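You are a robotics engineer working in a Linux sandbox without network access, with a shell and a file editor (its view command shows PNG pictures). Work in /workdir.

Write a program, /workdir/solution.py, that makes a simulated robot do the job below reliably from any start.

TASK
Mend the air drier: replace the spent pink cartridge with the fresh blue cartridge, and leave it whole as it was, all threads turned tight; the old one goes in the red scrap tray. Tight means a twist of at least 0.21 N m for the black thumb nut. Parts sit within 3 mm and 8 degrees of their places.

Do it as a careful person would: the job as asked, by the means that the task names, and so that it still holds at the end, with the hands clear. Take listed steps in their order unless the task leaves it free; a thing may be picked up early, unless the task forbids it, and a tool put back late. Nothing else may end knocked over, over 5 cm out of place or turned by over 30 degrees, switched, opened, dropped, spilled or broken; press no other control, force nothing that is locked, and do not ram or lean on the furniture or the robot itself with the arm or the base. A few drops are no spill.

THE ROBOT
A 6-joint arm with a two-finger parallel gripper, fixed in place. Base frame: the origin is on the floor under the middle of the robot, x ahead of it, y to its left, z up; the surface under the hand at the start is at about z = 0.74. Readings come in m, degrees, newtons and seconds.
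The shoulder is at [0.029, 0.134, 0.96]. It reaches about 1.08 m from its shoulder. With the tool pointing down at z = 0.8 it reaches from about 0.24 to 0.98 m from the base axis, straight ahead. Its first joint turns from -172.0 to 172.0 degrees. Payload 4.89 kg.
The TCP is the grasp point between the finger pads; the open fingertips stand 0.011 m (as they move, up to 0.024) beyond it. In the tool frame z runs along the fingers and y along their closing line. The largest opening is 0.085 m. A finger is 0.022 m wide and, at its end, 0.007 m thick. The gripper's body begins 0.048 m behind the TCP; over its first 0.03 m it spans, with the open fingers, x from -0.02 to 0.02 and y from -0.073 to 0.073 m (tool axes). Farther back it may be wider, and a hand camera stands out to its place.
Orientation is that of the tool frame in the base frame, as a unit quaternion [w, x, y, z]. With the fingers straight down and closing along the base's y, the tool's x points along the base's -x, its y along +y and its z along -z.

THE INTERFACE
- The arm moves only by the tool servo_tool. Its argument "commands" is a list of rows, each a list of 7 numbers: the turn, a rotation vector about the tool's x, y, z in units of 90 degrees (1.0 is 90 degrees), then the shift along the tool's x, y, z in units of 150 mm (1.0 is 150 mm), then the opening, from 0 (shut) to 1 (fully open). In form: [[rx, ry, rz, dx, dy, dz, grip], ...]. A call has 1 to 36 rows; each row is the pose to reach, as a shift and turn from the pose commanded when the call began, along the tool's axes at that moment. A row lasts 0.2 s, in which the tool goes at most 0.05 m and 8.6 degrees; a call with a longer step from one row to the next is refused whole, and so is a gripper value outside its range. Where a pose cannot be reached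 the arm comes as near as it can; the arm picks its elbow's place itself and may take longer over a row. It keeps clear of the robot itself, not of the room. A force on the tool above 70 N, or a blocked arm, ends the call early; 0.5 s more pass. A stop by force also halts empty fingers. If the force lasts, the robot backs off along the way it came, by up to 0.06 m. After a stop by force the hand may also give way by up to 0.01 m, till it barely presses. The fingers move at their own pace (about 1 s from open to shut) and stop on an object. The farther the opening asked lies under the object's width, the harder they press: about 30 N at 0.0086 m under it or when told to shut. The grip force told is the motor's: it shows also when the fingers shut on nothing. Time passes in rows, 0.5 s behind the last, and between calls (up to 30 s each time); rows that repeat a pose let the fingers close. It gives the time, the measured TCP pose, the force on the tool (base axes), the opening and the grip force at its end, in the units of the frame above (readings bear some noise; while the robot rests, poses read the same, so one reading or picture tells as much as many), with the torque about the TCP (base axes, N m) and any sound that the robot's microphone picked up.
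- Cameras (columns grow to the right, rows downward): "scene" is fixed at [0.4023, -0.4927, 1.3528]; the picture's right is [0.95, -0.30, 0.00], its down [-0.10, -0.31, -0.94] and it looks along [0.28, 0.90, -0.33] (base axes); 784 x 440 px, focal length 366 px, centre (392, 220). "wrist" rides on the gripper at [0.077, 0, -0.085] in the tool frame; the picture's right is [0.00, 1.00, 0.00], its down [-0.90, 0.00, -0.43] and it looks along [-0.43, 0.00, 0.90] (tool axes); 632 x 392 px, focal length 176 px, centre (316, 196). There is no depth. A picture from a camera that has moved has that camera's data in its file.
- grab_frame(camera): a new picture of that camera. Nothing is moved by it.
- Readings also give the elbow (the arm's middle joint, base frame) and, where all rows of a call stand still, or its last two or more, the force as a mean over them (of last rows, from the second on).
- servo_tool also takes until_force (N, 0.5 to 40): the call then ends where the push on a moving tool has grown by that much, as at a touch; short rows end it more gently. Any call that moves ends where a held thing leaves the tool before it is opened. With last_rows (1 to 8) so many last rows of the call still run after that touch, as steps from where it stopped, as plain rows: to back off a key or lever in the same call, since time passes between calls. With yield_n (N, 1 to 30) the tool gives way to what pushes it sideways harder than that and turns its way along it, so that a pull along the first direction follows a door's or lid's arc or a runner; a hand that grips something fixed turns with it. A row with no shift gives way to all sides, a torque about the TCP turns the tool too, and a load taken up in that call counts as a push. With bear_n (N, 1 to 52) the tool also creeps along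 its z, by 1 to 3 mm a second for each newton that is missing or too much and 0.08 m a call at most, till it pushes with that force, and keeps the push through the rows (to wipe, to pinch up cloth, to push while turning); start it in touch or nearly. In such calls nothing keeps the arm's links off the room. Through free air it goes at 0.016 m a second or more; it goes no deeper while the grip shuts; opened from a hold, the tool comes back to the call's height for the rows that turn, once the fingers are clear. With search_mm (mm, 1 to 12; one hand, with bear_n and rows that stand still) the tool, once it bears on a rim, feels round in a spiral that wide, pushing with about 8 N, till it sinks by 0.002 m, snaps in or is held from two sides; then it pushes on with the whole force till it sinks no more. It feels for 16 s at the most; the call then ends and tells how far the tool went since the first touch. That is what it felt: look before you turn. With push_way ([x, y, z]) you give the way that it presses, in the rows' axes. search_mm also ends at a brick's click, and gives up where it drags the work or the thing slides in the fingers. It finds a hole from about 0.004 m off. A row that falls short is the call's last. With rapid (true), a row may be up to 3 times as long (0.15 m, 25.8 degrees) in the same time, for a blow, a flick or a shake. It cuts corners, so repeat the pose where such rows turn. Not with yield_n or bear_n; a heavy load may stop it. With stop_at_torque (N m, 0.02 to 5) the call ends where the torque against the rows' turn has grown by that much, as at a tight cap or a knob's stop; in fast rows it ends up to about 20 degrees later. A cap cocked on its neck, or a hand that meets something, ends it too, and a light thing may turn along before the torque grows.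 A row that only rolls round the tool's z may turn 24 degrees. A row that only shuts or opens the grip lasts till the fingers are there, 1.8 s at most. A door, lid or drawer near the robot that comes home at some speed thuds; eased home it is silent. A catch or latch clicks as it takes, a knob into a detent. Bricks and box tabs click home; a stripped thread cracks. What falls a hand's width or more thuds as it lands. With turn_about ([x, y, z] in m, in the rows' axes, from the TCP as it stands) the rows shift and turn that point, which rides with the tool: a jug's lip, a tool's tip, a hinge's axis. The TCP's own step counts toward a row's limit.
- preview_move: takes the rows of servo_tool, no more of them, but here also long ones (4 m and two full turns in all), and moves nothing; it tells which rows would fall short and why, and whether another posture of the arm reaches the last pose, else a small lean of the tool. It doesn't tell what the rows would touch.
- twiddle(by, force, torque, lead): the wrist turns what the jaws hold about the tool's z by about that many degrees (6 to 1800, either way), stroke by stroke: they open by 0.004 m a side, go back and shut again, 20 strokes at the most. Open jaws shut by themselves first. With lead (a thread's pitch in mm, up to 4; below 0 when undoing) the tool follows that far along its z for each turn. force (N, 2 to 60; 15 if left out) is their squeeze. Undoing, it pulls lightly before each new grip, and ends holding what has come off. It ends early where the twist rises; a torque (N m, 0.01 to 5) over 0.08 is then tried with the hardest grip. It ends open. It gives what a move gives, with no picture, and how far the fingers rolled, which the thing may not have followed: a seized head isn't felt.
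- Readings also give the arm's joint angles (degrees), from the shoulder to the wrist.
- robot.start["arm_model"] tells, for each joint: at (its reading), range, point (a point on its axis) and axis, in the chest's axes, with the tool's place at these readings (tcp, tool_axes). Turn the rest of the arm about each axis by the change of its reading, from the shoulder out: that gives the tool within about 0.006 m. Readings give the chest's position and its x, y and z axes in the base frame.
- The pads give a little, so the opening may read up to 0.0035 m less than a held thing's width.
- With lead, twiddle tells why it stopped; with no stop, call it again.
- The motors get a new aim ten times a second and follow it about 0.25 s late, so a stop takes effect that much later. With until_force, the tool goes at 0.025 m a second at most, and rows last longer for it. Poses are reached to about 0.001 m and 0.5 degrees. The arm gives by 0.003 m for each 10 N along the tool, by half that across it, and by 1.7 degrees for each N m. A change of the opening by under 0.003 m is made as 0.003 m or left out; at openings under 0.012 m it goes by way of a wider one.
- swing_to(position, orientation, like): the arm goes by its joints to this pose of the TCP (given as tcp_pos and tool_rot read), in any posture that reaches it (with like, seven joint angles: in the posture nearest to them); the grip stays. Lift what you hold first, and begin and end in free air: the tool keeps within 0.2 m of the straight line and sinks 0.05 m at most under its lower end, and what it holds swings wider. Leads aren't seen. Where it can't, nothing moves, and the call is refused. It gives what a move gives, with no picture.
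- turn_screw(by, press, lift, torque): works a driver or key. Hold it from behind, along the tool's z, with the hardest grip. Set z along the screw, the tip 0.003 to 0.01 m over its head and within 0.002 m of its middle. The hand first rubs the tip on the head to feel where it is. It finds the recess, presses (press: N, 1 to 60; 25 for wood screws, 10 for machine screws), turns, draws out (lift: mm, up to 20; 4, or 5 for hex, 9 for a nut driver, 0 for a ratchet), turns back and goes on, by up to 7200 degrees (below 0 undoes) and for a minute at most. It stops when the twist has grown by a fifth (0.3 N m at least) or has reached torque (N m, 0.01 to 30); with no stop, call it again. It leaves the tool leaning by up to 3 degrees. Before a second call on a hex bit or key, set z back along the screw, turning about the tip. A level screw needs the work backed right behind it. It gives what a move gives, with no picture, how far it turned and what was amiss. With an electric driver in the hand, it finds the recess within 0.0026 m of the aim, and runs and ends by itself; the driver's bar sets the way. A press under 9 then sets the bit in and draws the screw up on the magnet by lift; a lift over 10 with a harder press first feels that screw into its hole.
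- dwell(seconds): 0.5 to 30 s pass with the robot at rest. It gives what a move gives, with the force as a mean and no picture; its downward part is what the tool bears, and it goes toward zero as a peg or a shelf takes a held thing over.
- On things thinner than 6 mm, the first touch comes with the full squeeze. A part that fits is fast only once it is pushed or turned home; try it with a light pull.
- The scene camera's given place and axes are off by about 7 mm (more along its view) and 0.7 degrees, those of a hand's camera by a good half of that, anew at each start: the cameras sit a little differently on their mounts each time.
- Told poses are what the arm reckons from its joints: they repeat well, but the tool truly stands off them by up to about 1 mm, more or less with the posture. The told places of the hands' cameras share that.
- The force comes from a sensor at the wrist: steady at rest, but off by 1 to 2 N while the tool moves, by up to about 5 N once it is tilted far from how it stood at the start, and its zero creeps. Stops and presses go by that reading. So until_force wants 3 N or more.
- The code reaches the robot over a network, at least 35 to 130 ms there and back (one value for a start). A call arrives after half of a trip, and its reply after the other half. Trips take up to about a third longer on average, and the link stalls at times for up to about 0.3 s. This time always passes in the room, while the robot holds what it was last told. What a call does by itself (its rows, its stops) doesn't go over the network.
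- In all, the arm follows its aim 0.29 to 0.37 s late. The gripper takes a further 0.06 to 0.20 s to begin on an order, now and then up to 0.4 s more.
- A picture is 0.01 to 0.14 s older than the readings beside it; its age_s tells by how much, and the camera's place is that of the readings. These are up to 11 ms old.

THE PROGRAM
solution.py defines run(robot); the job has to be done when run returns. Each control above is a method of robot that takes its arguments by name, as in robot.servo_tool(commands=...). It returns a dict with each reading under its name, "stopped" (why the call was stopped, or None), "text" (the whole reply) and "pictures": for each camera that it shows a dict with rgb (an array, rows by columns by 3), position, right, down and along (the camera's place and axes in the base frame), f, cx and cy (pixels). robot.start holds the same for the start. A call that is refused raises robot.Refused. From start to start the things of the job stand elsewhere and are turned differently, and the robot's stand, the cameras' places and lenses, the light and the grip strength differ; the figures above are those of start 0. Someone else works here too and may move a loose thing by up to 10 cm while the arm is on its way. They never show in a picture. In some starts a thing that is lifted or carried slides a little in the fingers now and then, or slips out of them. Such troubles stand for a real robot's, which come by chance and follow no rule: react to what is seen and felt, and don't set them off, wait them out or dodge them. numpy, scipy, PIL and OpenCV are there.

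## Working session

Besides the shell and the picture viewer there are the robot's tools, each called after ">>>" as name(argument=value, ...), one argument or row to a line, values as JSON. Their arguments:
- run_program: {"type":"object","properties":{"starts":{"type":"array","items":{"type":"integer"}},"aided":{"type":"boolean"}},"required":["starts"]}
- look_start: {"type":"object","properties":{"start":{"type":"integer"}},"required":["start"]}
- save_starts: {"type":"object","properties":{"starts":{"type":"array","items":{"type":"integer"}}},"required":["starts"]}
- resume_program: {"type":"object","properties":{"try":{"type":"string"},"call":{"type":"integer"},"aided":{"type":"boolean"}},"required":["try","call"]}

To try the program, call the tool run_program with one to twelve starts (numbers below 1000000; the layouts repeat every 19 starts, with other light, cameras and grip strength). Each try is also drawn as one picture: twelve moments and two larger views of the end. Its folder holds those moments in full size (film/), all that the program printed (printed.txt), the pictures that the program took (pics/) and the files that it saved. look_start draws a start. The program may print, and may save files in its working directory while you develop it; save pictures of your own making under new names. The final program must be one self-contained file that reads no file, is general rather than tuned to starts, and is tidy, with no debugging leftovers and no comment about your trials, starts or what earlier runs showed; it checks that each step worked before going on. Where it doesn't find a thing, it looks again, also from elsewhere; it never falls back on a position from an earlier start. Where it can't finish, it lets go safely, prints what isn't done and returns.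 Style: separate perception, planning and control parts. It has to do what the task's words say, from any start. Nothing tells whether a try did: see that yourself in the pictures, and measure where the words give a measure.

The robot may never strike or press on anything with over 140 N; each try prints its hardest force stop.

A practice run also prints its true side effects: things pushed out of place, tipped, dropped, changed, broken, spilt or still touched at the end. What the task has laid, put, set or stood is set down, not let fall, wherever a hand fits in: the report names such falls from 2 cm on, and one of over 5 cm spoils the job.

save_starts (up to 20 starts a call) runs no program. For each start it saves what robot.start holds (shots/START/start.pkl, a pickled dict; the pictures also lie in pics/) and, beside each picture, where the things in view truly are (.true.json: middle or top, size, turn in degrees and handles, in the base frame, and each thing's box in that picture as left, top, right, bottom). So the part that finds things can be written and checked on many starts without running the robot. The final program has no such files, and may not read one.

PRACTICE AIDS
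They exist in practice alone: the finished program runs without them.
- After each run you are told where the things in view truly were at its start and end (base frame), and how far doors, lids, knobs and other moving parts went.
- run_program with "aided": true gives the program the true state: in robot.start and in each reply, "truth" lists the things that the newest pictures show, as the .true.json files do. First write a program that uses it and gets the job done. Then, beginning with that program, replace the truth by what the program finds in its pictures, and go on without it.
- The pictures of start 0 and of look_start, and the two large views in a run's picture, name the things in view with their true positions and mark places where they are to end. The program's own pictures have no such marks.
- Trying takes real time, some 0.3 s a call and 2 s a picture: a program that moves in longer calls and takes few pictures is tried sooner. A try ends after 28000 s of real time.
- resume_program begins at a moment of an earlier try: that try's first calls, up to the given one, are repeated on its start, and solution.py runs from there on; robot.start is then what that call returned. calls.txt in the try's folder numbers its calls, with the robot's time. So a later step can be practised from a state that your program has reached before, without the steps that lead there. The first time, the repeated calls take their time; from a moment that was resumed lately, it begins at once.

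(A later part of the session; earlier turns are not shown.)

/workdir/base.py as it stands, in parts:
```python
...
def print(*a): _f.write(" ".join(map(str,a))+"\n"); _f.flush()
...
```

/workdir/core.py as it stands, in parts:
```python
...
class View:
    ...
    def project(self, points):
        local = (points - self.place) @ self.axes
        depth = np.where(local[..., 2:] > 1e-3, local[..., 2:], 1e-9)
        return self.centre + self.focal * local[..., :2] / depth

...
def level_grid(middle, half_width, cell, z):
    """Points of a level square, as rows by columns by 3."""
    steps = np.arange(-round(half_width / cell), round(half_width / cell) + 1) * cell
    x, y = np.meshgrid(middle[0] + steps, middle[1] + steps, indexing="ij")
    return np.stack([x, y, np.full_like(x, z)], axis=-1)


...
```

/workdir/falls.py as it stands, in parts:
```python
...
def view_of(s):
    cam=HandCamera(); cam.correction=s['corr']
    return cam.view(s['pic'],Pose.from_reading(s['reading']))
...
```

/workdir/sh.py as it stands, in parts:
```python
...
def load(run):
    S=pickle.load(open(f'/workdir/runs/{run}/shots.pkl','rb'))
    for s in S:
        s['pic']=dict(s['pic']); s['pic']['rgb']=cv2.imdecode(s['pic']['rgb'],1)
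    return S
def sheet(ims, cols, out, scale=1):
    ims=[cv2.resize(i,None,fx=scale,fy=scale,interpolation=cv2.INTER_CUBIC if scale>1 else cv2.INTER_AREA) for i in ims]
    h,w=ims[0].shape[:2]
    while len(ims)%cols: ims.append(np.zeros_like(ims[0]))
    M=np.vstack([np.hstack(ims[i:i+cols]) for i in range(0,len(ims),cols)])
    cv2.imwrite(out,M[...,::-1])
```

```bash
cd /workdir && cat src/e_control.py src/z_dev.py
```

```text
# ----------------------------------------------------------------------------------------------
# Control
# ----------------------------------------------------------------------------------------------

class Arm:
    """Moves of the tool to poses in the base frame."""

    def __init__(self, robot):
        self.robot = robot
        self.reading = robot.start
        self.aim = self.pose
        self.opening = min(robot.start["grip_width"], MAX_OPENING)

    @property
    def pose(self):
        return Pose.from_reading(self.reading)

    @property
    def width(self):
        return self.reading["grip_width"]

    def holds(self, part):
        return -0.008 < self.width - 2 * part.radius < 0.004 and self.reading["finger_force"] > 0.7

    def _row(self, pose):
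        turn = Rotation.from_matrix(self.aim.axes.T @ pose.axes).as_rotvec(degrees=True) / 90
        shift = self.aim.axes.T @ (pose.place - self.aim.place) / 0.15
        return [float(value) for value in (*turn, *shift, self.opening / MAX_OPENING)]

    def follow(self, poses, **options):
        """Go through the poses; true if nothing stopped the tool."""
        for first in range(0, len(poses), 36):
            chunk = poses[first:first + 36]
            self.reading = self.robot.servo_tool(commands=[self._row(pose) for pose in chunk], **options)
            if self.reading["stopped"] or "bear_n" in options:
                self.aim = self.pose
                return False
            self.aim = chunk[-1]
        if np.linalg.norm(self.pose.place - self.aim.place) < 0.002:
            self.aim = self.aim.toward(self.pose, 0.3)
        return True

    def move(self, goal, stride=0.02):
        return self.follow([*self.aim.steps_to(goal, stride), goal])

    def feel(self, goal, force=4.0, stride=0.004):
        """Go slowly toward the goal; true if the tool met something on the way."""
        return not self.follow(self.aim.steps_to(goal, stride), until_force=force)

    def grip(self, opening):
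        self.opening = min(opening, MAX_OPENING)
        self.follow([self.aim] * 2)

    def search(self, push):
        """Press down on a rim and feel round for the hole."""
        way = [float(value) for value in self.aim.axes.T @ -UP]
        self.follow([self.aim] * 3, bear_n=push, search_mm=6, push_way=way)

    def twiddle(self, **options):
        """Turn what is between the fingers; gives why it stopped, if it did."""
        self.reading = self.robot.twiddle(**options)
        self.aim = self.pose
        self.opening = 0.0 if self.reading["finger_force"] > 3 else min(self.width, MAX_OPENING)
        return self.reading["stopped"]


class Job:
    """The steps of the repair."""

    def __init__(self, robot):
        self.robot = robot
        self.arm = Arm(robot)
        self.reach = Reach(robot.start)
        self.camera = HandCamera()
        self.scene = None
        self.grasp = None

    # Looking

    def look(self):
        return self.camera.view(self.robot.grab_frame(camera="wrist")["pictures"]["wrist"], self.arm.pose)

    def spot_drier(self):
        """Find the drier; gives the top of its nut and the overview that shows it."""
        def sightings():
            yield [View(picture) for picture in self.robot.start["pictures"].values()]
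            for azimuth in (0.0, -50.0, -100.0, 50.0, 100.0):
                self.swing_over(0.75 * heading(azimuth))
                yield [self.look(), View(self.robot.grab_frame(camera="scene")["pictures"]["scene"])]

        for views in sightings():
            for guess in find_driers(views, NOMINAL_BENCH):
                self.swing_over(guess)
                view = self.look()
                for foot in find_driers([view], NOMINAL_BENCH)[:1]:
                    for top, _ in find_tops(view, NUT, foot, 0.045, NOMINAL_BENCH + DRIER_TOP)[:1]:
                        return top, view
        raise Setback("the drier was not found")

    def swing_over(self, point):
        """Go to a high pose from which the camera has the bench round this point in view."""
        yaw = self.reach.azimuth(point)
        goal = Pose(at_height(point, NOMINAL_BENCH + 0.36) - 0.14 * heading(yaw), yaw)
        self.arm.follow([self.reach.nearest(pose) for pose in (*self.arm.aim.steps_to(goal, 0.025), goal)])

    def survey(self):
        """Find the drier, calibrate the camera on its nut and map the bench."""
        top, overview = self.spot_drier()
        shots = [(overview, self.arm.pose, top)]
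        rest = self.reach.azimuth(top)
        for rise, turn, ahead in ((0.095, 0, -0.02), (0.035, 100, 0.077), (0.035, 160, 0), (0.035, -90, 0),
                                  (0.035, 0, 0)):
            pose = Pose(top + UP * rise + ahead * heading(rest + turn), rest + turn)
            if self.reach.allows(pose):
                self.arm.move(pose)
                view = self.look()
                shots += [(view, self.arm.pose, seen) for seen, _ in find_tops(view, NUT, top, 0.025, top[2])[:1]]
        top, _ = self.camera.calibrate(shots, top)
        top = at_height(top, self.touch_nut(top))
        top, fit = self.camera.calibrate(shots, top)
        if np.sum(fit > 0.5) < 4:
            raise Setback("the thumb nut was not seen clearly")
        self.scene = scene = Scene(self.reach, top - UP * DRIER_TOP)
        views = [view for view, _, _ in shots]
        scene.grid, scene.room = map_bench(overview, scene.drier)
        scene.leaflet = find_leaflet(views[1], scene.drier)
        for view in views:
            if scene.tray is None:
                scene.tray = find_tray(view, scene.drier, 0.5, scene.bench)
            if FRESH not in scene.loose:
                self.sight(view, FRESH, scene.drier, 0.45)

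    def touch_nut(self, top):
        """The height of the nut's top, felt with the shut fingers."""
        over = Pose(top + UP * 0.045, self.reach.azimuth(top))
        self.arm.move(over)
        self.arm.grip(0.0)
        if not self.arm.feel(over.shifted(-UP * 0.04), stride=0.003):
            raise Setback("the thumb nut is not where it was seen")
        height = self.arm.pose.place[2] - fingertip_reach(0.0)
        self.arm.move(over)
        return height

    def sight(self, view, part, near, within):
        """Note where the part stands, if the view shows it upright on the bench."""
        for top, _ in find_tops(view, part, near, within, self.scene.bench + part.height):
            top, share = refine_top(view, part, top)
            if share > 0.72:
                self.scene.loose[part] = Lie(top, UP)
                return True
        return False

    def refresh(self):
        """Look, and note where the loose things are now; gives those that were seen."""
        view = self.look()
        return [part for part, lie in list(self.scene.loose.items())
                if part is not SPENT and self.sight(view, part, lie.top, 0.13)]

    def study(self, point, height):
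        """Views of a point from up to three sides, with the tool this high over the bench."""
        views = []
        for turn in (-100, 0, 100):
            yaw = self.reach.azimuth(point) + turn
            back = 0.45 * (height - CAMERA_PLACE[2]) - CAMERA_PLACE[0]
            try:
                self.travel(self.reach.nearest(Pose(at_height(point, self.scene.bench + height) - back * heading(yaw), yaw)))
            except Setback:
                continue
            views.append(self.look())
        return views

    # Moving

    def travel(self, goal):
        level = 0.0 if self.grasp else self.scene.bench + HOOD.height + 0.035
        for _ in range(3):
            arrived = self.arm.follow(self.scene.route(self.arm.aim, goal, hand_spheres(self.arm.width, self.grasp), level))
            self.check_hold()
            if arrived:
                return
        raise Setback("the arm was stopped on its way")

    def lift(self, height):
        goal = self.arm.aim.shifted(UP * height)
        for _ in range(3):
            arrived = self.arm.move(goal, stride=0.01)
            self.check_hold()
            if arrived:
                return
        raise Setback("the arm was stopped on its way")

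    def check_hold(self):
        if self.grasp is not None and not self.arm.holds(self.grasp.part):
            part, self.grasp = self.grasp.part, None
            raise Setback(f"the {part.name} has left the fingers")

    def take(self, part, lie, pose):
        """From above, close the open fingers on the part."""
        if self.arm.feel(pose, force=5.0):
            self.lift(0.04)
            raise Setback(f"the fingers met something on the way to the {part.name}")
        self.arm.grip(part.squeeze)
        if not self.arm.holds(part):
            self.release(part)
            raise Setback(f"the fingers missed the {part.name}")
        self.grasp = Grasp.of(part, lie, self.arm.aim)

    def release(self, part):
        """Open the fingers and lift them clear of the part."""
        self.arm.grip(part.opening)
        self.grasp = None
        self.lift(part.depth + 0.055)

    # Steps

    def unscrew(self):
        pose = Pose(self.scene.seated(NUT).top - UP * NUT.depth, self.reach.azimuth(self.scene.drier))
        self.travel(pose.shifted(UP * 0.035))
        self.arm.grip(NUT.opening)
        self.arm.feel(pose)
        for _ in range(6):
            self.arm.twiddle(by=-1800, force=20, lead=-THREAD_PITCH_MM)
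            if self.arm.holds(NUT):
                break
        else:
            raise Setback("the thumb nut does not come off")
        self.grasp = Grasp(NUT, np.array([0, 0, -NUT.depth]), 0.0)
        self.scene.stack.remove(NUT)
        self.lift(0.025)

    def take_off(self, part):
        """Grip the topmost part of the stack and draw it off the rod."""
        lie, lift = self.scene.seated(part), ROD_TOP + 0.015 - part.seat
        pose, _ = self.scene.upright_grip(part, lie.top, lift, without=["stack"])
        self.travel(pose.at_height(self.scene.bench + ROD_TOP + 0.045))
        self.arm.grip(part.opening)
        self.take(part, lie, pose)
        self.scene.stack.remove(part)
        self.lift(lift)

    def fetch(self, part):
        """Pick the part up from the bench."""
        self.refresh()
        self.arm.grip(part.opening + 0.006)
        for _ in range(4):
            top = self.scene.loose[part].top
            pose, hover = self.scene.upright_grip(part, top, part.depth + 0.055, without=[part])
            self.travel(hover)
            if part in self.refresh() and apart(self.scene.loose[part].top, top) < 0.008:
                break
        else:
            raise Setback(f"the {part.name} was not found")
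        lie = self.scene.loose[part]
        self.take(part, lie, pose.shifted(lie.top - top))
        del self.scene.loose[part]
        self.lift(0.025)


def run(robot):
    job = Job(robot)
    job.mend()


# ---- development logger ----
np.set_printoptions(suppress=True)
import pickle as _pickle, time as _time, traceback as _tb, inspect as _inspect
_log = open("dev.txt", "w")
_shots = []
def _say(*a):
    _log.write(" ".join(str(x) for x in a) + "\n"); _log.flush()
_SHORT = {"black thumb nut": "nut", "clear drier hood": "hood", "felt pad": "pad", "spent pink cartridge": "pink", "fresh blue cartridge": "blue", "red bowl seal": "seal", "red scrap tray": "tray"}
class _Robot:
    def __init__(s, r):
        s._r = r; s.start = r.start; s.Refused = r.Refused; s.n = 0; s.job = None; s.last = r.start; s.tr = set()
    def __getattr__(s, name):
        f = getattr(s._r, name)
        def call(**k):
            where = ">".join(x.function for x in _inspect.stack(0)[1:9][::-1] if x.function not in ("_follow", "run", "mend", "_core_run", "call", "wrapped", "<module>", "_run_code", "_run_module_as_main") and "solution" in x.filename + "solution")
            where = ">".join(where.split(">")[-5:])
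            try:
                r = f(**k)
            except Exception as e:
                _say("REFUSED", where, name, e); raise
            s.n += 1
            if name == "grab_frame":
                j = s.job
                p = r["pictures"][k["camera"]]
                _shots.append(dict(n=s.n, where=where, cam=k["camera"], pic={a: (cv2.imencode(".png", b)[1] if a == "rgb" else b) for a, b in p.items()}, reading={a: b for a, b in s.last.items() if a != "pictures"}, corr=j.camera.correction.copy(), truth=r.get("truth"),
                                   grasp=j.grasp and (j.grasp.part.name, j.grasp.top, j.grasp.tilt), drier=j.scene and j.scene.drier))
                _say(s.n, where, "PIC", k["camera"])
            elif "tcp_pos" in r:
                s.last = r
                P = Pose.from_reading(r)
                extra = [l for l in r["text"].split("\n") if not l.startswith(("t:", "tcp_pos", "tool_rot", "ft_force", "mean force", "moment", "grip_width", "finger_force", "joint", "elbow", "chest"))]
                extra = " | ".join(extra).replace("the force on the tool changed by as much as was asked; the commanded pose now lies on the row's line, as far along as the tool got", "TOUCH")
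                _say(s.n, f"t={r['t']}", where, r["tcp_pos"], np.round(P.angles, 1), "F", r.get("mean force", r["ft_force"]), "w", r["grip_width"], r["finger_force"], extra)
            if r.get("truth"):
                now = [(_SHORT[t["name"]], tuple(t["centre"]), t.get("tilt")) for t in r["truth"] if t["name"] in _SHORT]
                new = [x for x in now if x not in s.tr]
                s.tr = set(now) | {x for x in s.tr if x[0] not in [y[0] for y in now]}
                if new: _say("      T", new)
            return r
        return call
_core_run = run
def run(robot):
    r = _Robot(robot)
    init = Job.__init__
    def wrapped(self, rb):
        r.job = self; init(self, rb)
    Job.__init__ = wrapped
    sinit = Setback.__init__
    def sw(self, *a):
        _say("SETBACK", *a); sinit(self, *a)
    Setback.__init__ = sw
    try:
        _core_run(r)
    except Exception:
        _say(_tb.format_exc()); raise
    finally:
        j = r.job
        if j.scene: _say("drier", j.scene.drier, "corr", j.camera.correction, "cpu", _time.process_time())
        _pickle.dump(_shots, open("shots.pkl", "wb"))
```

```bash
cd /workdir && sed -n '/def fetch/,$p' v1/e_control.py; cat exp/e2.py; cat exp.sh; cat sh.py falls.py t3.py t4.py
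```

```text
    def fetch(self, part):
        """Pick the part up from the bench."""
        opening = 2 * part.radius + 0.028
        self.refresh()
        self.arm.grip(opening)
        for _ in range(4):
            foot = self.scene.loose[part]
            top = foot + UP * part.height

            def poses(yaw, tilt):
                pose = self.grip_pose(part, top, yaw, tilt)
                return [pose, pose.at_height(top[2] + 0.055)]

            tilts = (0.0, 10.0, -10.0, 20.0, -20.0, 30.0, -30.0) if part.depth > 0 else (0.0,)
            yaw, tilt = self.scene.best_stance(foot, poses, hand_spheres(opening), tilts, without=[part])
            self.travel(poses(yaw, tilt)[1])
            if part in self.refresh() and apart(self.scene.loose[part], foot) < 0.008:
                break
        else:
            raise Setback(f"the {part.name} was not found")
        top = self.scene.loose[part] + UP * part.height
        self.take(part, top, self.grip_pose(part, top, yaw, tilt))
        del self.scene.loose[part]
        self.arm.move(self.arm.aim.shifted(UP * 0.025), stride=0.01)
        self.check_hold()

    def slide_on(self, stop):
        """Lower the held part over the rod till its foot is this high over the bench."""
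        drier, part = self.scene.drier, self.grasp.part
        yaw = self.standing_yaw(drier + UP * stop, ROD_TOP + 0.012 - stop, without=["stack"])
        self.travel(self.grasp.tool_for(drier + UP * (ROD_TOP + 0.012), yaw))
        self.look()
        for _ in range(5):
            gap = self.grasp.foot(self.arm.aim)[2] - drier[2] - stop
            self.arm.feel(self.arm.aim.shifted(-UP * (gap + 0.005)))
            self.check_hold()
            if self.grasp.foot(self.arm.aim)[2] - drier[2] - stop < 0.0025:
                return
            self.arm.search(3.0 if part is PAD else 5.0)
            self.check_hold()
        raise Setback(f"the {part.name} does not go onto the rod")

    def put_on(self, part):
        self.fetch(part)
        self.slide_on(part.seat)
        self.scene.stack.append(part)
        self.arm.grip(2 * part.radius + 0.02)
        self.grasp = None
        self.arm.move(self.arm.aim.at_height(self.scene.drier[2] + ROD_TOP + 0.045), stride=0.02)

    def screw_on(self):
        self.fetch(NUT)
        self.slide_on(ROD_TOP - 0.006)
        self.scene.stack.append(NUT)
        self.grasp = None
        for _ in range(6):
            if self.arm.twiddle(by=1800, force=15, lead=THREAD_PITCH_MM, torque=TIGHT_TORQUE)["stopped"]:
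                break
        self.arm.move(self.arm.aim.shifted(UP * 0.04), stride=0.02)
        top = self.scene.drier + UP * DRIER_TOP
        if abs(self.touch_nut(top) - top[2]) > 0.0015:
            raise Setback("the thumb nut is not home")

    def mend(self):
        self.survey()
        self.unscrew()
        self.park()
        for part in (HOOD, PAD):
            self.take_off(part)
            self.park()
        self.take_off(SPENT)
        self.scrap()
        for part in (FRESH, PAD, HOOD):
            self.put_on(part)
        self.screw_on()
        self.arm.move(self.overview_pose(self.scene.drier))


def run(robot):
    job = Job(robot)
    try:
        job.mend()
        print("The drier is mended.")
    except (Setback, robot.Refused) as trouble:
        print(f"Not finished: {trouble}.")

def _mend(self):
    rng = np.random.default_rng(int(self.robot.start["pictures"]["scene"]["rgb"].sum()) % 100000)
    names = {NUT: "black thumb nut", HOOD: "clear drier hood", PAD: "felt pad", SPENT: "spent pink cartridge", FRESH: "fresh blue cartridge"}
    self.survey()
    for part in (NUT, HOOD, PAD, SPENT, FRESH):
        for attempt in range(3):
            try:
                if part is NUT: self.unscrew()
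                elif part is FRESH: self.fetch(part)
                else: self.take_off(part)
                break
            except Setback:
                if part is not FRESH and part not in self.scene.stack: self.scene.stack.append(part)
        else:
            continue
        self.look()
        foot = self.scene.parking_place(part)
        yaw = self.scene.resting_yaw(self.grasp, foot)
        lean = rng.choice([0, 8, -20, 30, -45]); h = rng.uniform(0.03, 0.13)
        try:
            self.travel(self.grasp.tool_for(foot + UP * h, yaw + rng.uniform(-60, 60), lean))
        except Setback:
            if self.grasp: self.travel(self.grasp.tool_for(foot + UP * h, yaw, 0))
        _say("DROP", part.name, foot, lean, h)
        self.look()
        self.arm.grip(0.085); self.grasp = None
        self.scene.loose[part] = Lie.standing(part, foot)
        self.study(foot, 0.33)
        t = [x for s in _shots[-3:] for x in s["truth"] if x["name"] == names[part] and not (part is PAD and apart(x["centre"], self.scene.drier) < 0.01)]
        _say("LANDED", part.name, t[-1:] )
        if t:
            c = np.array(t[-1]["centre"])
            self.scene.loose[part] = Lie.standing(part, at_height(c, self.scene.bench))
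            self.study(c, 0.2)
Job.mend = _mend
#!/bin/bash
# usage: exp.sh file.py  -> solution.py = core + dev + experiment
cd /workdir
cat src/[a-y]_*.py > core.py
cat core.py src/z_dev.py "$1" > solution.py
python3 -c "import solution"
import pickle, cv2, numpy as np, sys
def load(run):
    S=pickle.load(open(f'/workdir/runs/{run}/shots.pkl','rb'))
    for s in S:
        s['pic']=dict(s['pic']); s['pic']['rgb']=cv2.imdecode(s['pic']['rgb'],1)
    return S
def sheet(ims, cols, out, scale=1):
    ims=[cv2.resize(i,None,fx=scale,fy=scale,interpolation=cv2.INTER_CUBIC if scale>1 else cv2.INTER_AREA) for i in ims]
    h,w=ims[0].shape[:2]
    while len(ims)%cols: ims.append(np.zeros_like(ims[0]))
    M=np.vstack([np.hstack(ims[i:i+cols]) for i in range(0,len(ims),cols)])
    cv2.imwrite(out,M[...,::-1])
from sh import *
import glob, re, ast
from core import *
NAMES={"thumb nut":NUT,"hood":HOOD,"felt pad":PAD,"spent cartridge":SPENT,"fresh cartridge":FRESH}
def view_of(s):
    cam=HandCamera(); cam.correction=s['corr']
    return cam.view(s['pic'],Pose.from_reading(s['reading']))
def cases(pattern='012_*'):
    for d in sorted(glob.glob('runs/'+pattern)):
        run=d.split('/')[1]; S={s['n']:s for s in load(run)}
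        cur=None; out=[]
        for l in open(d+'/dev.txt'):
            if l.startswith('DROP'):
                m=re.match(r'DROP (.*?) \[(.*?)\]',l); cur=dict(run=run,part=NAMES[m[1]],drop=np.array(m[2].split(),float),wide=[],near=[],truth=None); out.append(cur)
            elif l.startswith('LANDED'):
                t=ast.literal_eval(l[l.index('['):]); cur['truth']=t[0] if t else {}
            elif 'study>look PIC' in l:
                cur['wide' if cur['truth'] is None else 'near'].append(S[int(l.split()[0])])
        yield from out
def masked(s):
    v=view_of(s); T=Pose.from_reading(s['reading']); sp=finger_spheres(s['reading']['grip_width'])
    v.hide(T.locate(sp[:,:3]),sp[:,3]); return v
def draw(s,v,part,lie,R=60,k=3):
    (p,st),_=sketch(part,lie,v.place)
    u,w=v.project(lie.at_depth(part.height/2)).astype(int)
    u=np.clip(u,0,631);w=np.clip(w,0,391)
    im=cv2.resize(cv2.copyMakeBorder(s['pic']['rgb'],R,R,R,R,0)[w:w+2*R,u:u+2*R],None,fx=k,fy=k,interpolation=cv2.INTER_CUBIC)
    for q in v.project(p):
        x,y=((q-[u-R,w-R]+0.5)*k).astype(int); cv2.circle(im,(int(x),int(y)),1,(0,255,0),-1)
    return im
from falls import *
import time
from multiprocessing import Pool
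def one(c):
    part=c['part']; t0=time.process_time()
    V=[masked(s) for s in c['wide']]
    pts=suspects(V,part,c['drop'],0.3,c['drop'][2])
    lie,sc=find_part(V,part,pts,0.024)
    tr=np.array(c['truth']['centre']) if c['truth'] else np.zeros(3)
    out=f"{c['run'][9:]} {part.name[:6]} n={len(V)} sus={len(pts)} tilt {c['truth'].get('tilt')} z {tr[2]}"
    if lie is not None:
        out+=f" | wide {sc:.2f} lean {lie.lean:.0f} err {np.round((lie.at_depth(part.height/2)-tr)*1000)}"
    t1=time.process_time()
    if c['near'] and tr[2]>0.7 and lie is not None:
        V=[masked(s) for s in c['near']]
        lie,sc=find_part(V,part,[at_height(lie.at_depth(part.height/2),c['drop'][2])],0.012)
        out+=f" | near {sc:.2f} lean {lie.lean:.0f} err {np.round((lie.at_depth(part.height/2)-tr)*1000,1)}"
    return out+f" t {t1-t0:.1f} {time.process_time()-t1:.1f}"
if __name__=='__main__':
    cv2.setNumThreads(1)
    C=sorted(cases(),key=lambda c:c['part'].name)
    if len(sys.argv)>1: C=[c for c in C if c['part'].name.startswith(sys.argv[1])]
    with Pool(8) as p: print("\n".join(p.map(one,C)))
from falls import *
ims=[]; rows=[]
SH={"thumb nut":"black thumb nut","hood":"clear drier hood","felt pad":"felt pad","spent cartridge":"spent pink cartridge","fresh cartridge":"fresh blue cartridge"}
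for r in sys.argv[1:]:
    for s in load(r):
        if s['grasp'] and s['reading']['finger_force']>1:
            part=NAMES[s['grasp'][0]]; g=Grasp(part,s['grasp'][1],s['grasp'][2]); T=Pose.from_reading(s['reading'])
            v=view_of(s); lie=g.lie(T)
            f,sc,sc0=find_in_hand(v,part,lie,T.axes)
            g2=Grasp.of(part,f,T)
            tr=[t for t in s['truth'] or [] if t['name']==SH[part.name] and np.linalg.norm(t['centre']-T.place)<0.08]
            e=lambda l: np.round((l.at_depth(part.height/2)-tr[0]['centre'])@T.axes*1000,1) if tr else None
            rows.append(f"{part.name[:6]:6} {r[9:]:>3} #{s['n']:<3} {sc0:.2f}>{sc:.2f} dtop {np.round((f.top-lie.top)@T.axes*1000,1)} dfoot {np.round((f.at_depth(part.height)-lie.at_depth(part.height))@T.axes*1000,1)} dtilt {g2.tilt-g.tilt:.1f} | err prior {e(lie)} fit {e(f)} {tr[0]['tilt'] if tr else ''}")
            if r==sys.argv[1]: ims.append(draw(s,v,part,f,R=75,k=2.2))
print("\n".join(sorted(rows)))
sheet(ims,4,'pics/a.png')
```

```bash
cd /workdir && ls runs | tr '\n' ' '; ls runs/012_* | head -30; ls start0 start0/pics
```

```text
002_start0 003_start0 004_start0 005_start0 006_start0 006_start1 006_start2 006_start3 006_start4 006_start5 006_start6 006_start7 006_start8 006_start9 007_start0 008_start0 008_start1 008_start2 008_start5 009_start2 010_start2 011_start1 011_start10 011_start11 011_start12 011_start2 011_start3 011_start4 011_start5 011_start6 011_start7 011_start8 011_start9 012_start13 012_start14 012_start15 012_start16 012_start17 012_start18 012_start19 012_start24 012_start26 012_start31 runs/012_start13:
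calls.txt
dev.txt
film
film.png
pics
printed.txt
shots.pkl
solution.py

runs/012_start14:
calls.txt
dev.txt
film
film.png
pics
printed.txt
shots.pkl
solution.py

runs/012_start15:
calls.txt
dev.txt
film
film.png
pics
printed.txt
shots.pkl
solution.py

start0:
pics

start0/pics:
000_scene.json
000_scene.png
000_wrist.json
000_wrist.png
```

View /workdir/start0/pics/000_scene.png

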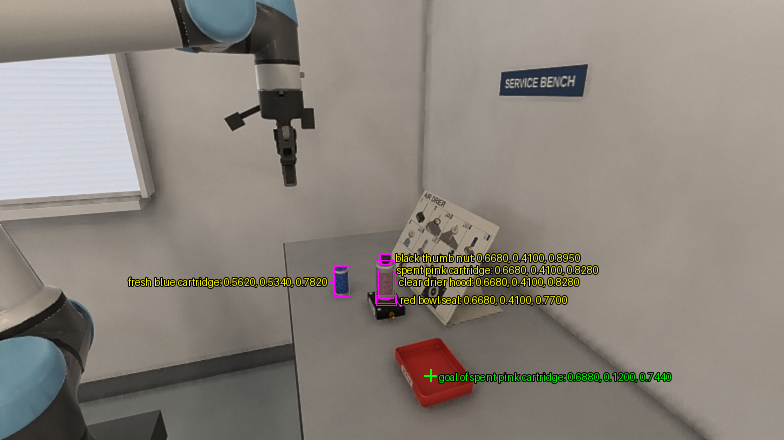

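```bash
cd /workdir && sed -n '/def park/,/def fetch/p' v1/e_control.py; cat runs/011_start2/dev.txt | cut -c1-260 | sed -n '20,140p'
```

```text
    def park(self):
        self.refresh()
        foot = self.scene.parking_place(self.grasp.part)
        self.set_down(foot, self.standing_yaw(foot, 0.08))

    def scrap(self):
        """Stand the held part in the tray."""
        bench = self.scene.drier[2]
        foot = self.scene.tray[0] + UP * TRAY_FLOOR
        yaw = self.standing_yaw(foot, 0.08)
        self.travel(self.grasp.tool_for(foot + UP * 0.07, yaw).shifted(0.03 * heading(yaw)))
        self.scene.tray = find_tray(self.look(), foot, 0.15, bench) or self.scene.tray
        foot = self.scene.tray[0] + UP * TRAY_FLOOR
        self.set_down(foot, self.standing_yaw(foot, 0.08))

    def fetch(self, part):
19 t=36.2 unscrew>feel [0.6179, 0.4106, 0.9128] [25.3  0.1 -0. ] F [0.2, -0.1, 0.8] w 0.0504 0.0 
20 t=106.0 unscrew>twiddle [0.6187, 0.4098, 0.9159] [175.4  -0.3  -0.6] F [0.04, -0.12, -0.56] w 0.0475 0.0 fingers rolled: -870.0 | strokes: 6
      T [('nut', (0.618, 0.41, 0.898), 0)]
21 t=171.9 unscrew>twiddle [0.6184, 0.4101, 0.9193] [175.1  -0.2  -0.2] F [0.06, -0.01, -0.19] w 0.0475 0.0 fingers rolled: -720.0 | strokes: 5
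      T [('nut', (0.618, 0.41, 0.9), 0)]
22 t=234.1 unscrew>twiddle [0.6185, 0.4105, 0.9268] [174.8   0.2   0.5] F [-0.3, 0.1, -1.3] w 0.0319 37.6 fingers rolled: -720.0 | strokes: 5 | stopped: it has come off its thread and is still held
      T [('nut', (0.618, 0.41, 0.908), 1)]
23 t=236.0 unscrew>move [0.6181, 0.4106, 0.9472] [174.8   0.2   0.5] F [0.2, -0.1, -1.1] w 0.0319 37.8 
      T [('nut', (0.618, 0.41, 0.928), 1)]
24 park>refresh>look PIC wrist
25 t=241.9 park>set_down>travel>move [0.4681, 0.4096, 0.7838] [32.   0.2 -0.1] F [0.0, 0.5, -0.1] w 0.0319 37.5 
      T [('nut', (0.468, 0.409, 0.765), 1)]
26 t=244.0 park>set_down>feel [0.4681, 0.4096, 0.7692] [32.   0.2 -0.1] F [0.1, 0.1, 0.4] w 0.0317 38.1 stopped in row 7: TOUCH
      T [('nut', (0.468, 0.409, 0.75), 1)]
27 t=245.5 park>set_down>release>grip [0.4681, 0.4096, 0.7692] [32.   0.2 -0.1] F [0.14, 0.11, 0.23] w 0.0504 0.3 
      T [('nut', (0.468, 0.409, 0.75), 0)]
28 t=247.0 park>set_down>release>move [0.4681, 0.4093, 0.8177] [32.   0.2 -0.1] F [0.3, 0.1, -0.6] w 0.0504 0.1 
29 t=249.9 take_off>travel>move [0.6183, 0.4098, 0.9432] [25.1 -0.2  0.2] F [-0.5, 0.2, -0.2] w 0.0504 0.1 
30 t=251.4 take_off>grip [0.6182, 0.4099, 0.9432] [25.1 -0.1  0.1] F [-0.52, 0.28, -0.39] w 0.0763 0.0 
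31 t=252.8 take_off>take>move [0.6181, 0.4099, 0.9154] [25.1  0.2 -0. ] F [-0.1, 0.4, 0.1] w 0.0763 0.0 
32 t=255.7 take_off>take>feel [0.618, 0.4099, 0.8741] [25.1  0.2 -0. ] F [0.0, 0.3, 0.1] w 0.0763 0.0 
33 t=258.0 take_off>take>grip [0.6178, 0.41, 0.8741] [25.1  0.2 -0. ] F [0.02, 0.16, 0.23] w 0.0561 37.7 
      T [('hood', (0.618, 0.41, 0.829), 0)]
34 t=261.0 take_off>move [0.6177, 0.41, 1.0112] [25.1 -0.1  0.2] F [-0.2, 0.2, -2.1] w 0.0561 37.3 
      T [('hood', (0.618, 0.41, 0.966), 0)]
35 park>refresh>look PIC wrist
      T [('pad', (0.618, 0.41, 0.874), 0)]
36 t=265.0 park>set_down>travel>move [0.4975, 0.2656, 0.857] [16.3  0.2 -0.1] F [-0.2, 0.2, -0.9] w 0.0561 36.9 
      T [('hood', (0.498, 0.266, 0.811), 0)]
37 t=267.1 park>set_down>feel [0.4982, 0.2653, 0.8422] [15.7  0.2 -0.1] F [-0.2, 0.2, 0.0] w 0.0561 37.2 stopped in row 8: TOUCH
      T [('hood', (0.498, 0.265, 0.797), 0)]
38 t=268.7 park>set_down>release>grip [0.4982, 0.2653, 0.8422] [15.7  0.2 -0.1] F [-0.13, 0.02, -0.2] w 0.0759 0.1 
39 t=270.4 park>set_down>release>move [0.498, 0.2655, 0.9086] [15.7  0.2 -0.1] F [0.1, 0.2, -1.0] w 0.0759 0.1 
40 t=272.7 take_off>travel>move [0.6181, 0.4104, 0.9431] [25.2 -0.1  0.1] F [-0.6, 0.0, -0.7] w 0.0759 0.0 
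41 t=274.0 take_off>grip [0.6181, 0.4104, 0.9432] [25.2 -0.1  0.1] F [-0.43, 0.14, -0.83] w 0.062 0.2 
42 t=275.3 take_off>take>move [0.6176, 0.4105, 0.9091] [25.2 -0.1  0.1] F [-0.2, 0.1, -0.3] w 0.062 0.0 
43 t=276.8 take_off>take>feel [0.6179, 0.4105, 0.8949] [25.2 -0.1  0.1] F [-0.1, 0.2, 0.0] w 0.062 0.0 
44 t=278.8 take_off>take>grip [0.6179, 0.4103, 0.8954] [25.2 -0.1  0. ] F [0.23, -0.12, 0.51] w 0.0372 2.5 
      T [('pad', (0.618, 0.41, 0.875), 0)]
45 t=280.3 take_off>move [0.6176, 0.4102, 0.9346] [25.2 -0.1  0.1] F [-0.1, 0.2, -0.9] w 0.0372 2.6 
      T [('pad', (0.618, 0.41, 0.913), 1)]
46 park>refresh>look PIC wrist
47 t=284.0 park>set_down>travel>move [0.7033, 0.3003, 0.7804] [14.1 -0.  -0.2] F [-0.1, 0.0, -0.2] w 0.0372 2.7 
      T [('pad', (0.704, 0.3, 0.759), 1)]
48 t=286.1 park>set_down>feel [0.7031, 0.3003, 0.7644] [14.1 -0.  -0.2] F [-0.3, -0.1, -0.5] w 0.0372 3.0 stopped in row 8: TOUCH
      T [('pad', (0.703, 0.3, 0.745), 0)]
49 t=287.6 park>set_down>release>grip [0.7031, 0.3003, 0.7646] [14.1 -0.  -0.2] F [-0.3, -0.14, -0.4] w 0.062 0.1 
      T [('pad', (0.703, 0.3, 0.744), 0)]
50 t=288.9 park>set_down>release>move [0.703, 0.3003, 0.8045] [14.1 -0.  -0.2] F [0.1, 0.1, -1.2] w 0.062 0.1 
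51 t=291.6 take_off>travel>move [0.6179, 0.4091, 0.9448] [25.1 -0.   0.4] F [-0.3, -0.1, -0.5] w 0.062 0.1 
52 t=292.8 take_off>grip [0.6178, 0.4092, 0.9447] [25.1 -0.   0.4] F [-0.19, -0.16, -0.44] w 0.062 0.1 
53 t=294.3 take_off>take>move [0.6179, 0.4099, 0.9013] [25.1 -0.   0.4] F [-0.3, -0.2, 0.2] w 0.062 0.1 
54 t=297.2 take_off>take>feel [0.6182, 0.4102, 0.8606] [25.1 -0.   0.4] F [-0.2, 0.1, -0.1] w 0.062 0.0 
55 t=298.9 take_off>take>grip [0.6181, 0.4101, 0.8608] [25.1 -0.   0.4] F [-0.21, 0.02, 0.28] w 0.042 36.7 
56 t=301.6 take_off>move [0.6174, 0.4103, 0.9847] [25.7 -0.1 -0.1] F [0.0, -0.1, -2.2] w 0.042 36.5 
      T [('pink', (0.617, 0.41, 0.952), 1)]
57 t=305.8 scrap>travel>move [0.6688, 0.1217, 0.8892] [-0.9  0.  -0.2] F [0.3, -0.1, -1.1] w 0.042 37.0 
      T [('pink', (0.669, 0.121, 0.857), 1)]
58 scrap>look PIC wrist
      T [('pad', (0.618, 0.41, 0.781), 0)]
59 t=307.3 scrap>set_down>travel>move [0.6386, 0.1224, 0.8349] [-0.9  0.  -0.2] F [0.3, 0.0, -1.5] w 0.042 37.1 
      T [('pink', (0.638, 0.122, 0.802), 1)]
60 t=309.4 scrap>set_down>feel [0.6389, 0.1223, 0.8189] [-0.9  0.  -0.2] F [-0.1, 0.1, -0.1] w 0.042 37.1 stopped in row 8: TOUCH
      T [('pink', (0.638, 0.122, 0.786), 1)]
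61 t=310.9 scrap>set_down>release>grip [0.6389, 0.1223, 0.8189] [-1.4  0.  -0.2] F [-0.27, -0.11, -0.22] w 0.062 0.1 
      T [('pink', (0.638, 0.122, 0.786), 0)]
62 t=312.6 scrap>set_down>release>move [0.6387, 0.1223, 0.8836] [-1.4  0.  -0.2] F [-0.1, 0.0, -0.8] w 0.062 0.0 
63 put_on>fetch>refresh>look PIC wrist
64 t=314.5 put_on>fetch>grip [0.6388, 0.1223, 0.8835] [-1.4  0.  -0.2] F [-0.13, -0.05, -0.81] w 0.07 0.1 
65 t=319.3 put_on>fetch>travel>move [0.5825, 0.5515, 0.8812] [36.4  0.3  0. ] F [0.0, -0.1, 0.0] w 0.07 0.2 
66 put_on>fetch>refresh>look PIC wrist
67 t=321.0 put_on>fetch>take>move [0.5819, 0.551, 0.8553] [36.4  0.4  0. ] F [-0.3, -0.2, -0.2] w 0.07 0.1 
68 t=323.9 put_on>fetch>take>feel [0.5815, 0.551, 0.8153] [36.4  0.4  0. ] F [0.0, 0.0, -0.5] w 0.07 0.2 
69 t=325.6 put_on>fetch>take>grip [0.5815, 0.5511, 0.8157] [36.4  0.2  0.2] F [-0.19, 0.06, -0.11] w 0.0411 37.6 
      T [('blue', (0.581, 0.551, 0.782), 0)]
70 t=327.1 put_on>fetch>move [0.5821, 0.5508, 0.8401] [36.4  0.2  0.2] F [0.1, 0.3, -2.1] w 0.0411 37.4 
      T [('blue', (0.582, 0.551, 0.806), 0)]
71 t=330.7 put_on>slide_on>travel>move [0.6181, 0.4106, 0.9855] [25.   0.   0.1] F [-0.1, 0.2, -1.4] w 0.0411 36.9 
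      T [('blue', (0.618, 0.41, 0.952), 0)]
72 put_on>slide_on>look PIC wrist
73 t=338.2 put_on>slide_on>feel [0.6181, 0.4105, 0.8618] [25.   0.2  0.2] F [-0.3, 0.2, 0.4] w 0.0411 37.2 stopped in row 33: TOUCH
      T [('blue', (0.618, 0.41, 0.828), 0)]
74 t=339.7 put_on>grip [0.6181, 0.4106, 0.8618] [25.   0.2  0.2] F [-0.22, 0.04, -0.06] w 0.0625 0.2 
75 t=341.6 put_on>move [0.618, 0.4104, 0.9431] [25.   0.2  0.2] F [0.0, 0.2, -1.0] w 0.0625 0.1 
76 put_on>fetch>refresh>look PIC wrist
77 t=343.2 put_on>fetch>grip [0.618, 0.4104, 0.943] [25.   0.2  0.2] F [-0.11, -0.03, -0.97] w 0.0704 0.0 
78 t=346.2 put_on>fetch>travel>move [0.7052, 0.3, 0.8051] [-0.8  0.  -0.1] F [0.0, 0.0, -0.2] w 0.0704 0.0 
      T [('pad', (0.661, 0.282, 0.745), 0)]
79 put_on>fetch>refresh>look PIC wrist
      T [('pad', (0.618, 0.41, 0.781), 0), ('pad', (0.656, 0.28, 0.745), 0)]
80 t=348.2 put_on>fetch>travel>move [0.6592, 0.2808, 0.8043] [-31.1   0.1   0. ] F [0.1, 0.5, -0.2] w 0.0704 0.1 
      T [('pad', (0.637, 0.272, 0.744), 0)]
81 put_on>fetch>refresh>look PIC wrist
82 t=351.8 put_on>fetch>travel>move [0.6383, 0.2712, 0.8053] [58.3 -0.1 -0.1] F [0.2, 0.4, -0.6] w 0.0704 0.1 
83 put_on>fetch>refresh>look PIC wrist
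84 t=353.5 put_on>fetch>take>move [0.6384, 0.2734, 0.7798] [58.2 -0.1 -0.1] F [0.0, 0.0, -0.2] w 0.0704 0.0 
85 t=355.0 put_on>fetch>take>feel [0.638, 0.2734, 0.7651] [58.2 -0.1 -0.1] F [-0.4, 0.3, 0.0] w 0.0704 0.0 
86 t=356.7 put_on>fetch>take>grip [0.6379, 0.2736, 0.7658] [58.2 -0.1 -0.1] F [-0.36, 0.23, 0.81] w 0.0376 2.8 
87 t=358.2 put_on>fetch>move [0.6378, 0.2735, 0.7901] [58.2 -0.1 -0.1] F [-0.2, 0.0, -1.1] w 0.0376 3.0 
      T [('pad', (0.637, 0.272, 0.769), 0)]
88 t=361.9 put_on>slide_on>travel>move [0.6187, 0.4106, 0.9349] [25.2 -0.2 -0.1] F [-0.2, 0.2, -0.2] w 0.0376 2.1 
      T [('pad', (0.617, 0.41, 0.914), 0)]
89 put_on>slide_on>look PIC wrist
90 t=365.1 put_on>slide_on>feel [0.6191, 0.4107, 0.8953] [25.2 -0.2 -0.1] F [-0.2, 0.1, -0.2] w 0.0376 2.9 stopped in row 12: TOUCH
      T [('pad', (0.617, 0.41, 0.875), 0)]
91 t=366.8 put_on>grip [0.6191, 0.4107, 0.8954] [25.2 -0.2 -0.1] F [-0.28, 0.19, -0.13] w 0.0625 0.0 
      T [('pad', (0.618, 0.41, 0.874), 0)]
92 t=368.3 put_on>move [0.6186, 0.4102, 0.9433] [25.2 -0.2 -0.1] F [-0.1, 0.5, -0.9] w 0.0625 0.0 
93 put_on>fetch>refresh>look PIC wrist
94 t=370.1 put_on>fetch>grip [0.6186, 0.4102, 0.9438] [25.2 -0.2 -0.1] F [-0.17, 0.36, -0.73] w 0.0845 0.1 
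95 t=372.2 put_on>fetch>travel>move [0.4982, 0.2646, 0.9082] [15.9  0.1  0.1] F [-0.2, 0.3, -0.1] w 0.0845 0.1 
96 put_on>fetch>refresh>look PIC wrist
      T [('pad', (0.618, 0.41, 0.781), 0)]
97 t=373.7 put_on>fetch>take>move [0.498, 0.2657, 0.8832] [15.9  0.   0. ] F [-0.2, 0.0, 0.0] w 0.0845 0.1 
98 t=376.6 put_on>fetch>take>feel [0.4984, 0.2659, 0.8415] [15.9  0.   0. ] F [0.0, 0.0, 0.0] w 0.0845 0.2 
99 t=379.2 put_on>fetch>take>grip [0.4983, 0.2659, 0.8417] [15.9  0.   0.1] F [-0.27, 0.07, 0.07] w 0.0561 37.2 
      T [('hood', (0.498, 0.266, 0.797), 0)]
100 t=380.7 put_on>fetch>move [0.4983, 0.2659, 0.8667] [15.9  0.   0.1] F [-0.2, -0.1, -1.8] w 0.0561 36.9 
      T [('hood', (0.498, 0.266, 0.821), 0)]
101 t=384.4 put_on>slide_on>travel>move [0.6177, 0.4107, 1.0114] [25.1 -0.   0. ] F [-0.2, 0.3, -1.3] w 0.0561 36.6 
      T [('hood', (0.618, 0.41, 0.966), 0)]
```

```bash
cd /workdir && grep -h "search" runs/0*/dev.txt | cut -c1-400 | head -12; grep -h "twiddle" runs/011_start2/dev.txt | cut -c1-300 | tail -4; python3 - <<'E'
import json,glob
for f in sorted(glob.glob('shots/*/pics/*scene.true.json'))[:1]:
    print(f); print(open(f).read()[:2500])
E
```

```text
87 t=354.5 <module>>put_on>slide_on>search [0.6691, 0.4103, 0.8951] [23.7 -0.2  0.4] F [-0.39, 1.36, 2.54] w 0.0347 4.6 the tool went since the first touch: [0.0005, 0.0003, -0.0095] | stopped in row 3: it sank and bears again, or is held from two sides; the commanded pose is now the measured one
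87 t=352.3 put_on>slide_on>search [0.8327, -0.2536, 0.9123] [-27.8   0.4  -0. ] F [-0.28, 0.02, 1.85] w 0.0376 2.8 the tool went since the first touch: [0.0005, -0.0002, -0.0015] | stopped in row 3: the held thing left the tool; the commanded pose is now the measured one
89 t=374.1 put_on>slide_on>search [0.8325, -0.2526, 0.8923] [-27.8   0.4  -0.1] F [-0.59, -1.61, 2.43] w 0.0372 2.2 the tool went since the first touch: [-0.0007, 0.0008, -0.0001]
22 t=234.1 unscrew>twiddle [0.6185, 0.4105, 0.9268] [174.8   0.2   0.5] F [-0.3, 0.1, -1.3] w 0.0319 37.6 fingers rolled: -720.0 | strokes: 5 | stopped: it has come off its thread and is still held
117 t=479.5 screw_on>twiddle [0.6178, 0.4103, 0.9183] [-124.5    0.5    0.7] F [-0.18, 0.35, -0.63] w 0.0469 0.0 fingers rolled: 1050.0 | strokes: 7
118 t=546.2 screw_on>twiddle [0.6181, 0.4098, 0.9162] [-124.1    0.1   -0.2] F [0.17, 0.08, -0.72] w 0.0475 0.1 fingers rolled: 900.0 | strokes: 6
119 t=584.3 screw_on>twiddle [0.6181, 0.4102, 0.915] [28.1 -0.8 -0. ] F [0.04, 0.07, -0.67] w 0.0475 0.0 fingers rolled: 226.0 | strokes: 4 | stopped: the twist at the wrist rose to the torque asked for
shots/0/pics/000_scene.true.json
{"time_s": 0.0, "things": [{"name": "red bowl seal", "centre": [0.668, 0.41, 0.77], "size": [0.058, 0.058, 0.004], "yaw": -90.0, "tilt": 0, "foot_top_z": [0.768, 0.772], "box": [376, 295, 396, 305]}, {"name": "fresh blue cartridge", "centre": [0.562, 0.534, 0.782], "size": [0.042, 0.042, 0.084], "yaw": 79.0, "tilt": 0, "foot_top_z": [0.74, 0.824], "box": [334, 266, 349, 296]}, {"name": "clear drier hood", "centre": [0.668, 0.41, 0.828], "size": [0.056, 0.056, 0.113], "yaw": -90.0, "tilt": 0, "foot_top_z": [0.772, 0.885], "box": [375, 260, 395, 303]}, {"name": "black thumb nut", "centre": [0.668, 0.41, 0.895], "size":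 [0.032, 0.032, 0.02], "yaw": -90.0, "tilt": 0, "foot_top_z": [0.885, 0.905], "box": [380, 254, 391, 264]}, {"name": "spent pink cartridge", "centre": [0.668, 0.41, 0.828], "size": [0.042, 0.042, 0.084], "yaw": -90.0, "tilt": 0, "foot_top_z": [0.786, 0.87], "box": [378, 269, 393, 298]}, {"name": "drier scrap", "top": [0.688, 0.12, 0.744], "size": [0.154, 0.114], "yaw": -87.0}]}
```

```bash
cd /workdir && python3 - <<'E'
from falls import *
ims=[]
for r in ['012_start13','012_start14','012_start16','012_start17','012_start18','012_start19']:
    S=load(r); 
    s=S[1]; v=view_of(dict(s,corr=S[-1]['corr'])); d=S[-1]['drier']
    s0=S[0]; v0=view_of(dict(s0,corr=S[-1]['corr']))
    for ss,vv in ((s0,v0),(s,v)):
        g=level_grid(d,0.1,0.0008,d[2]+0.028)
        px=vv.project(g).astype(np.float32)
        ims.append(cv2.remap(ss['pic']['rgb'],px[...,0],px[...,1],cv2.INTER_CUBIC)[::-1,::-1].copy())
sheet(ims,6,'pics/a.png')
E
```

```text
(no output)
```

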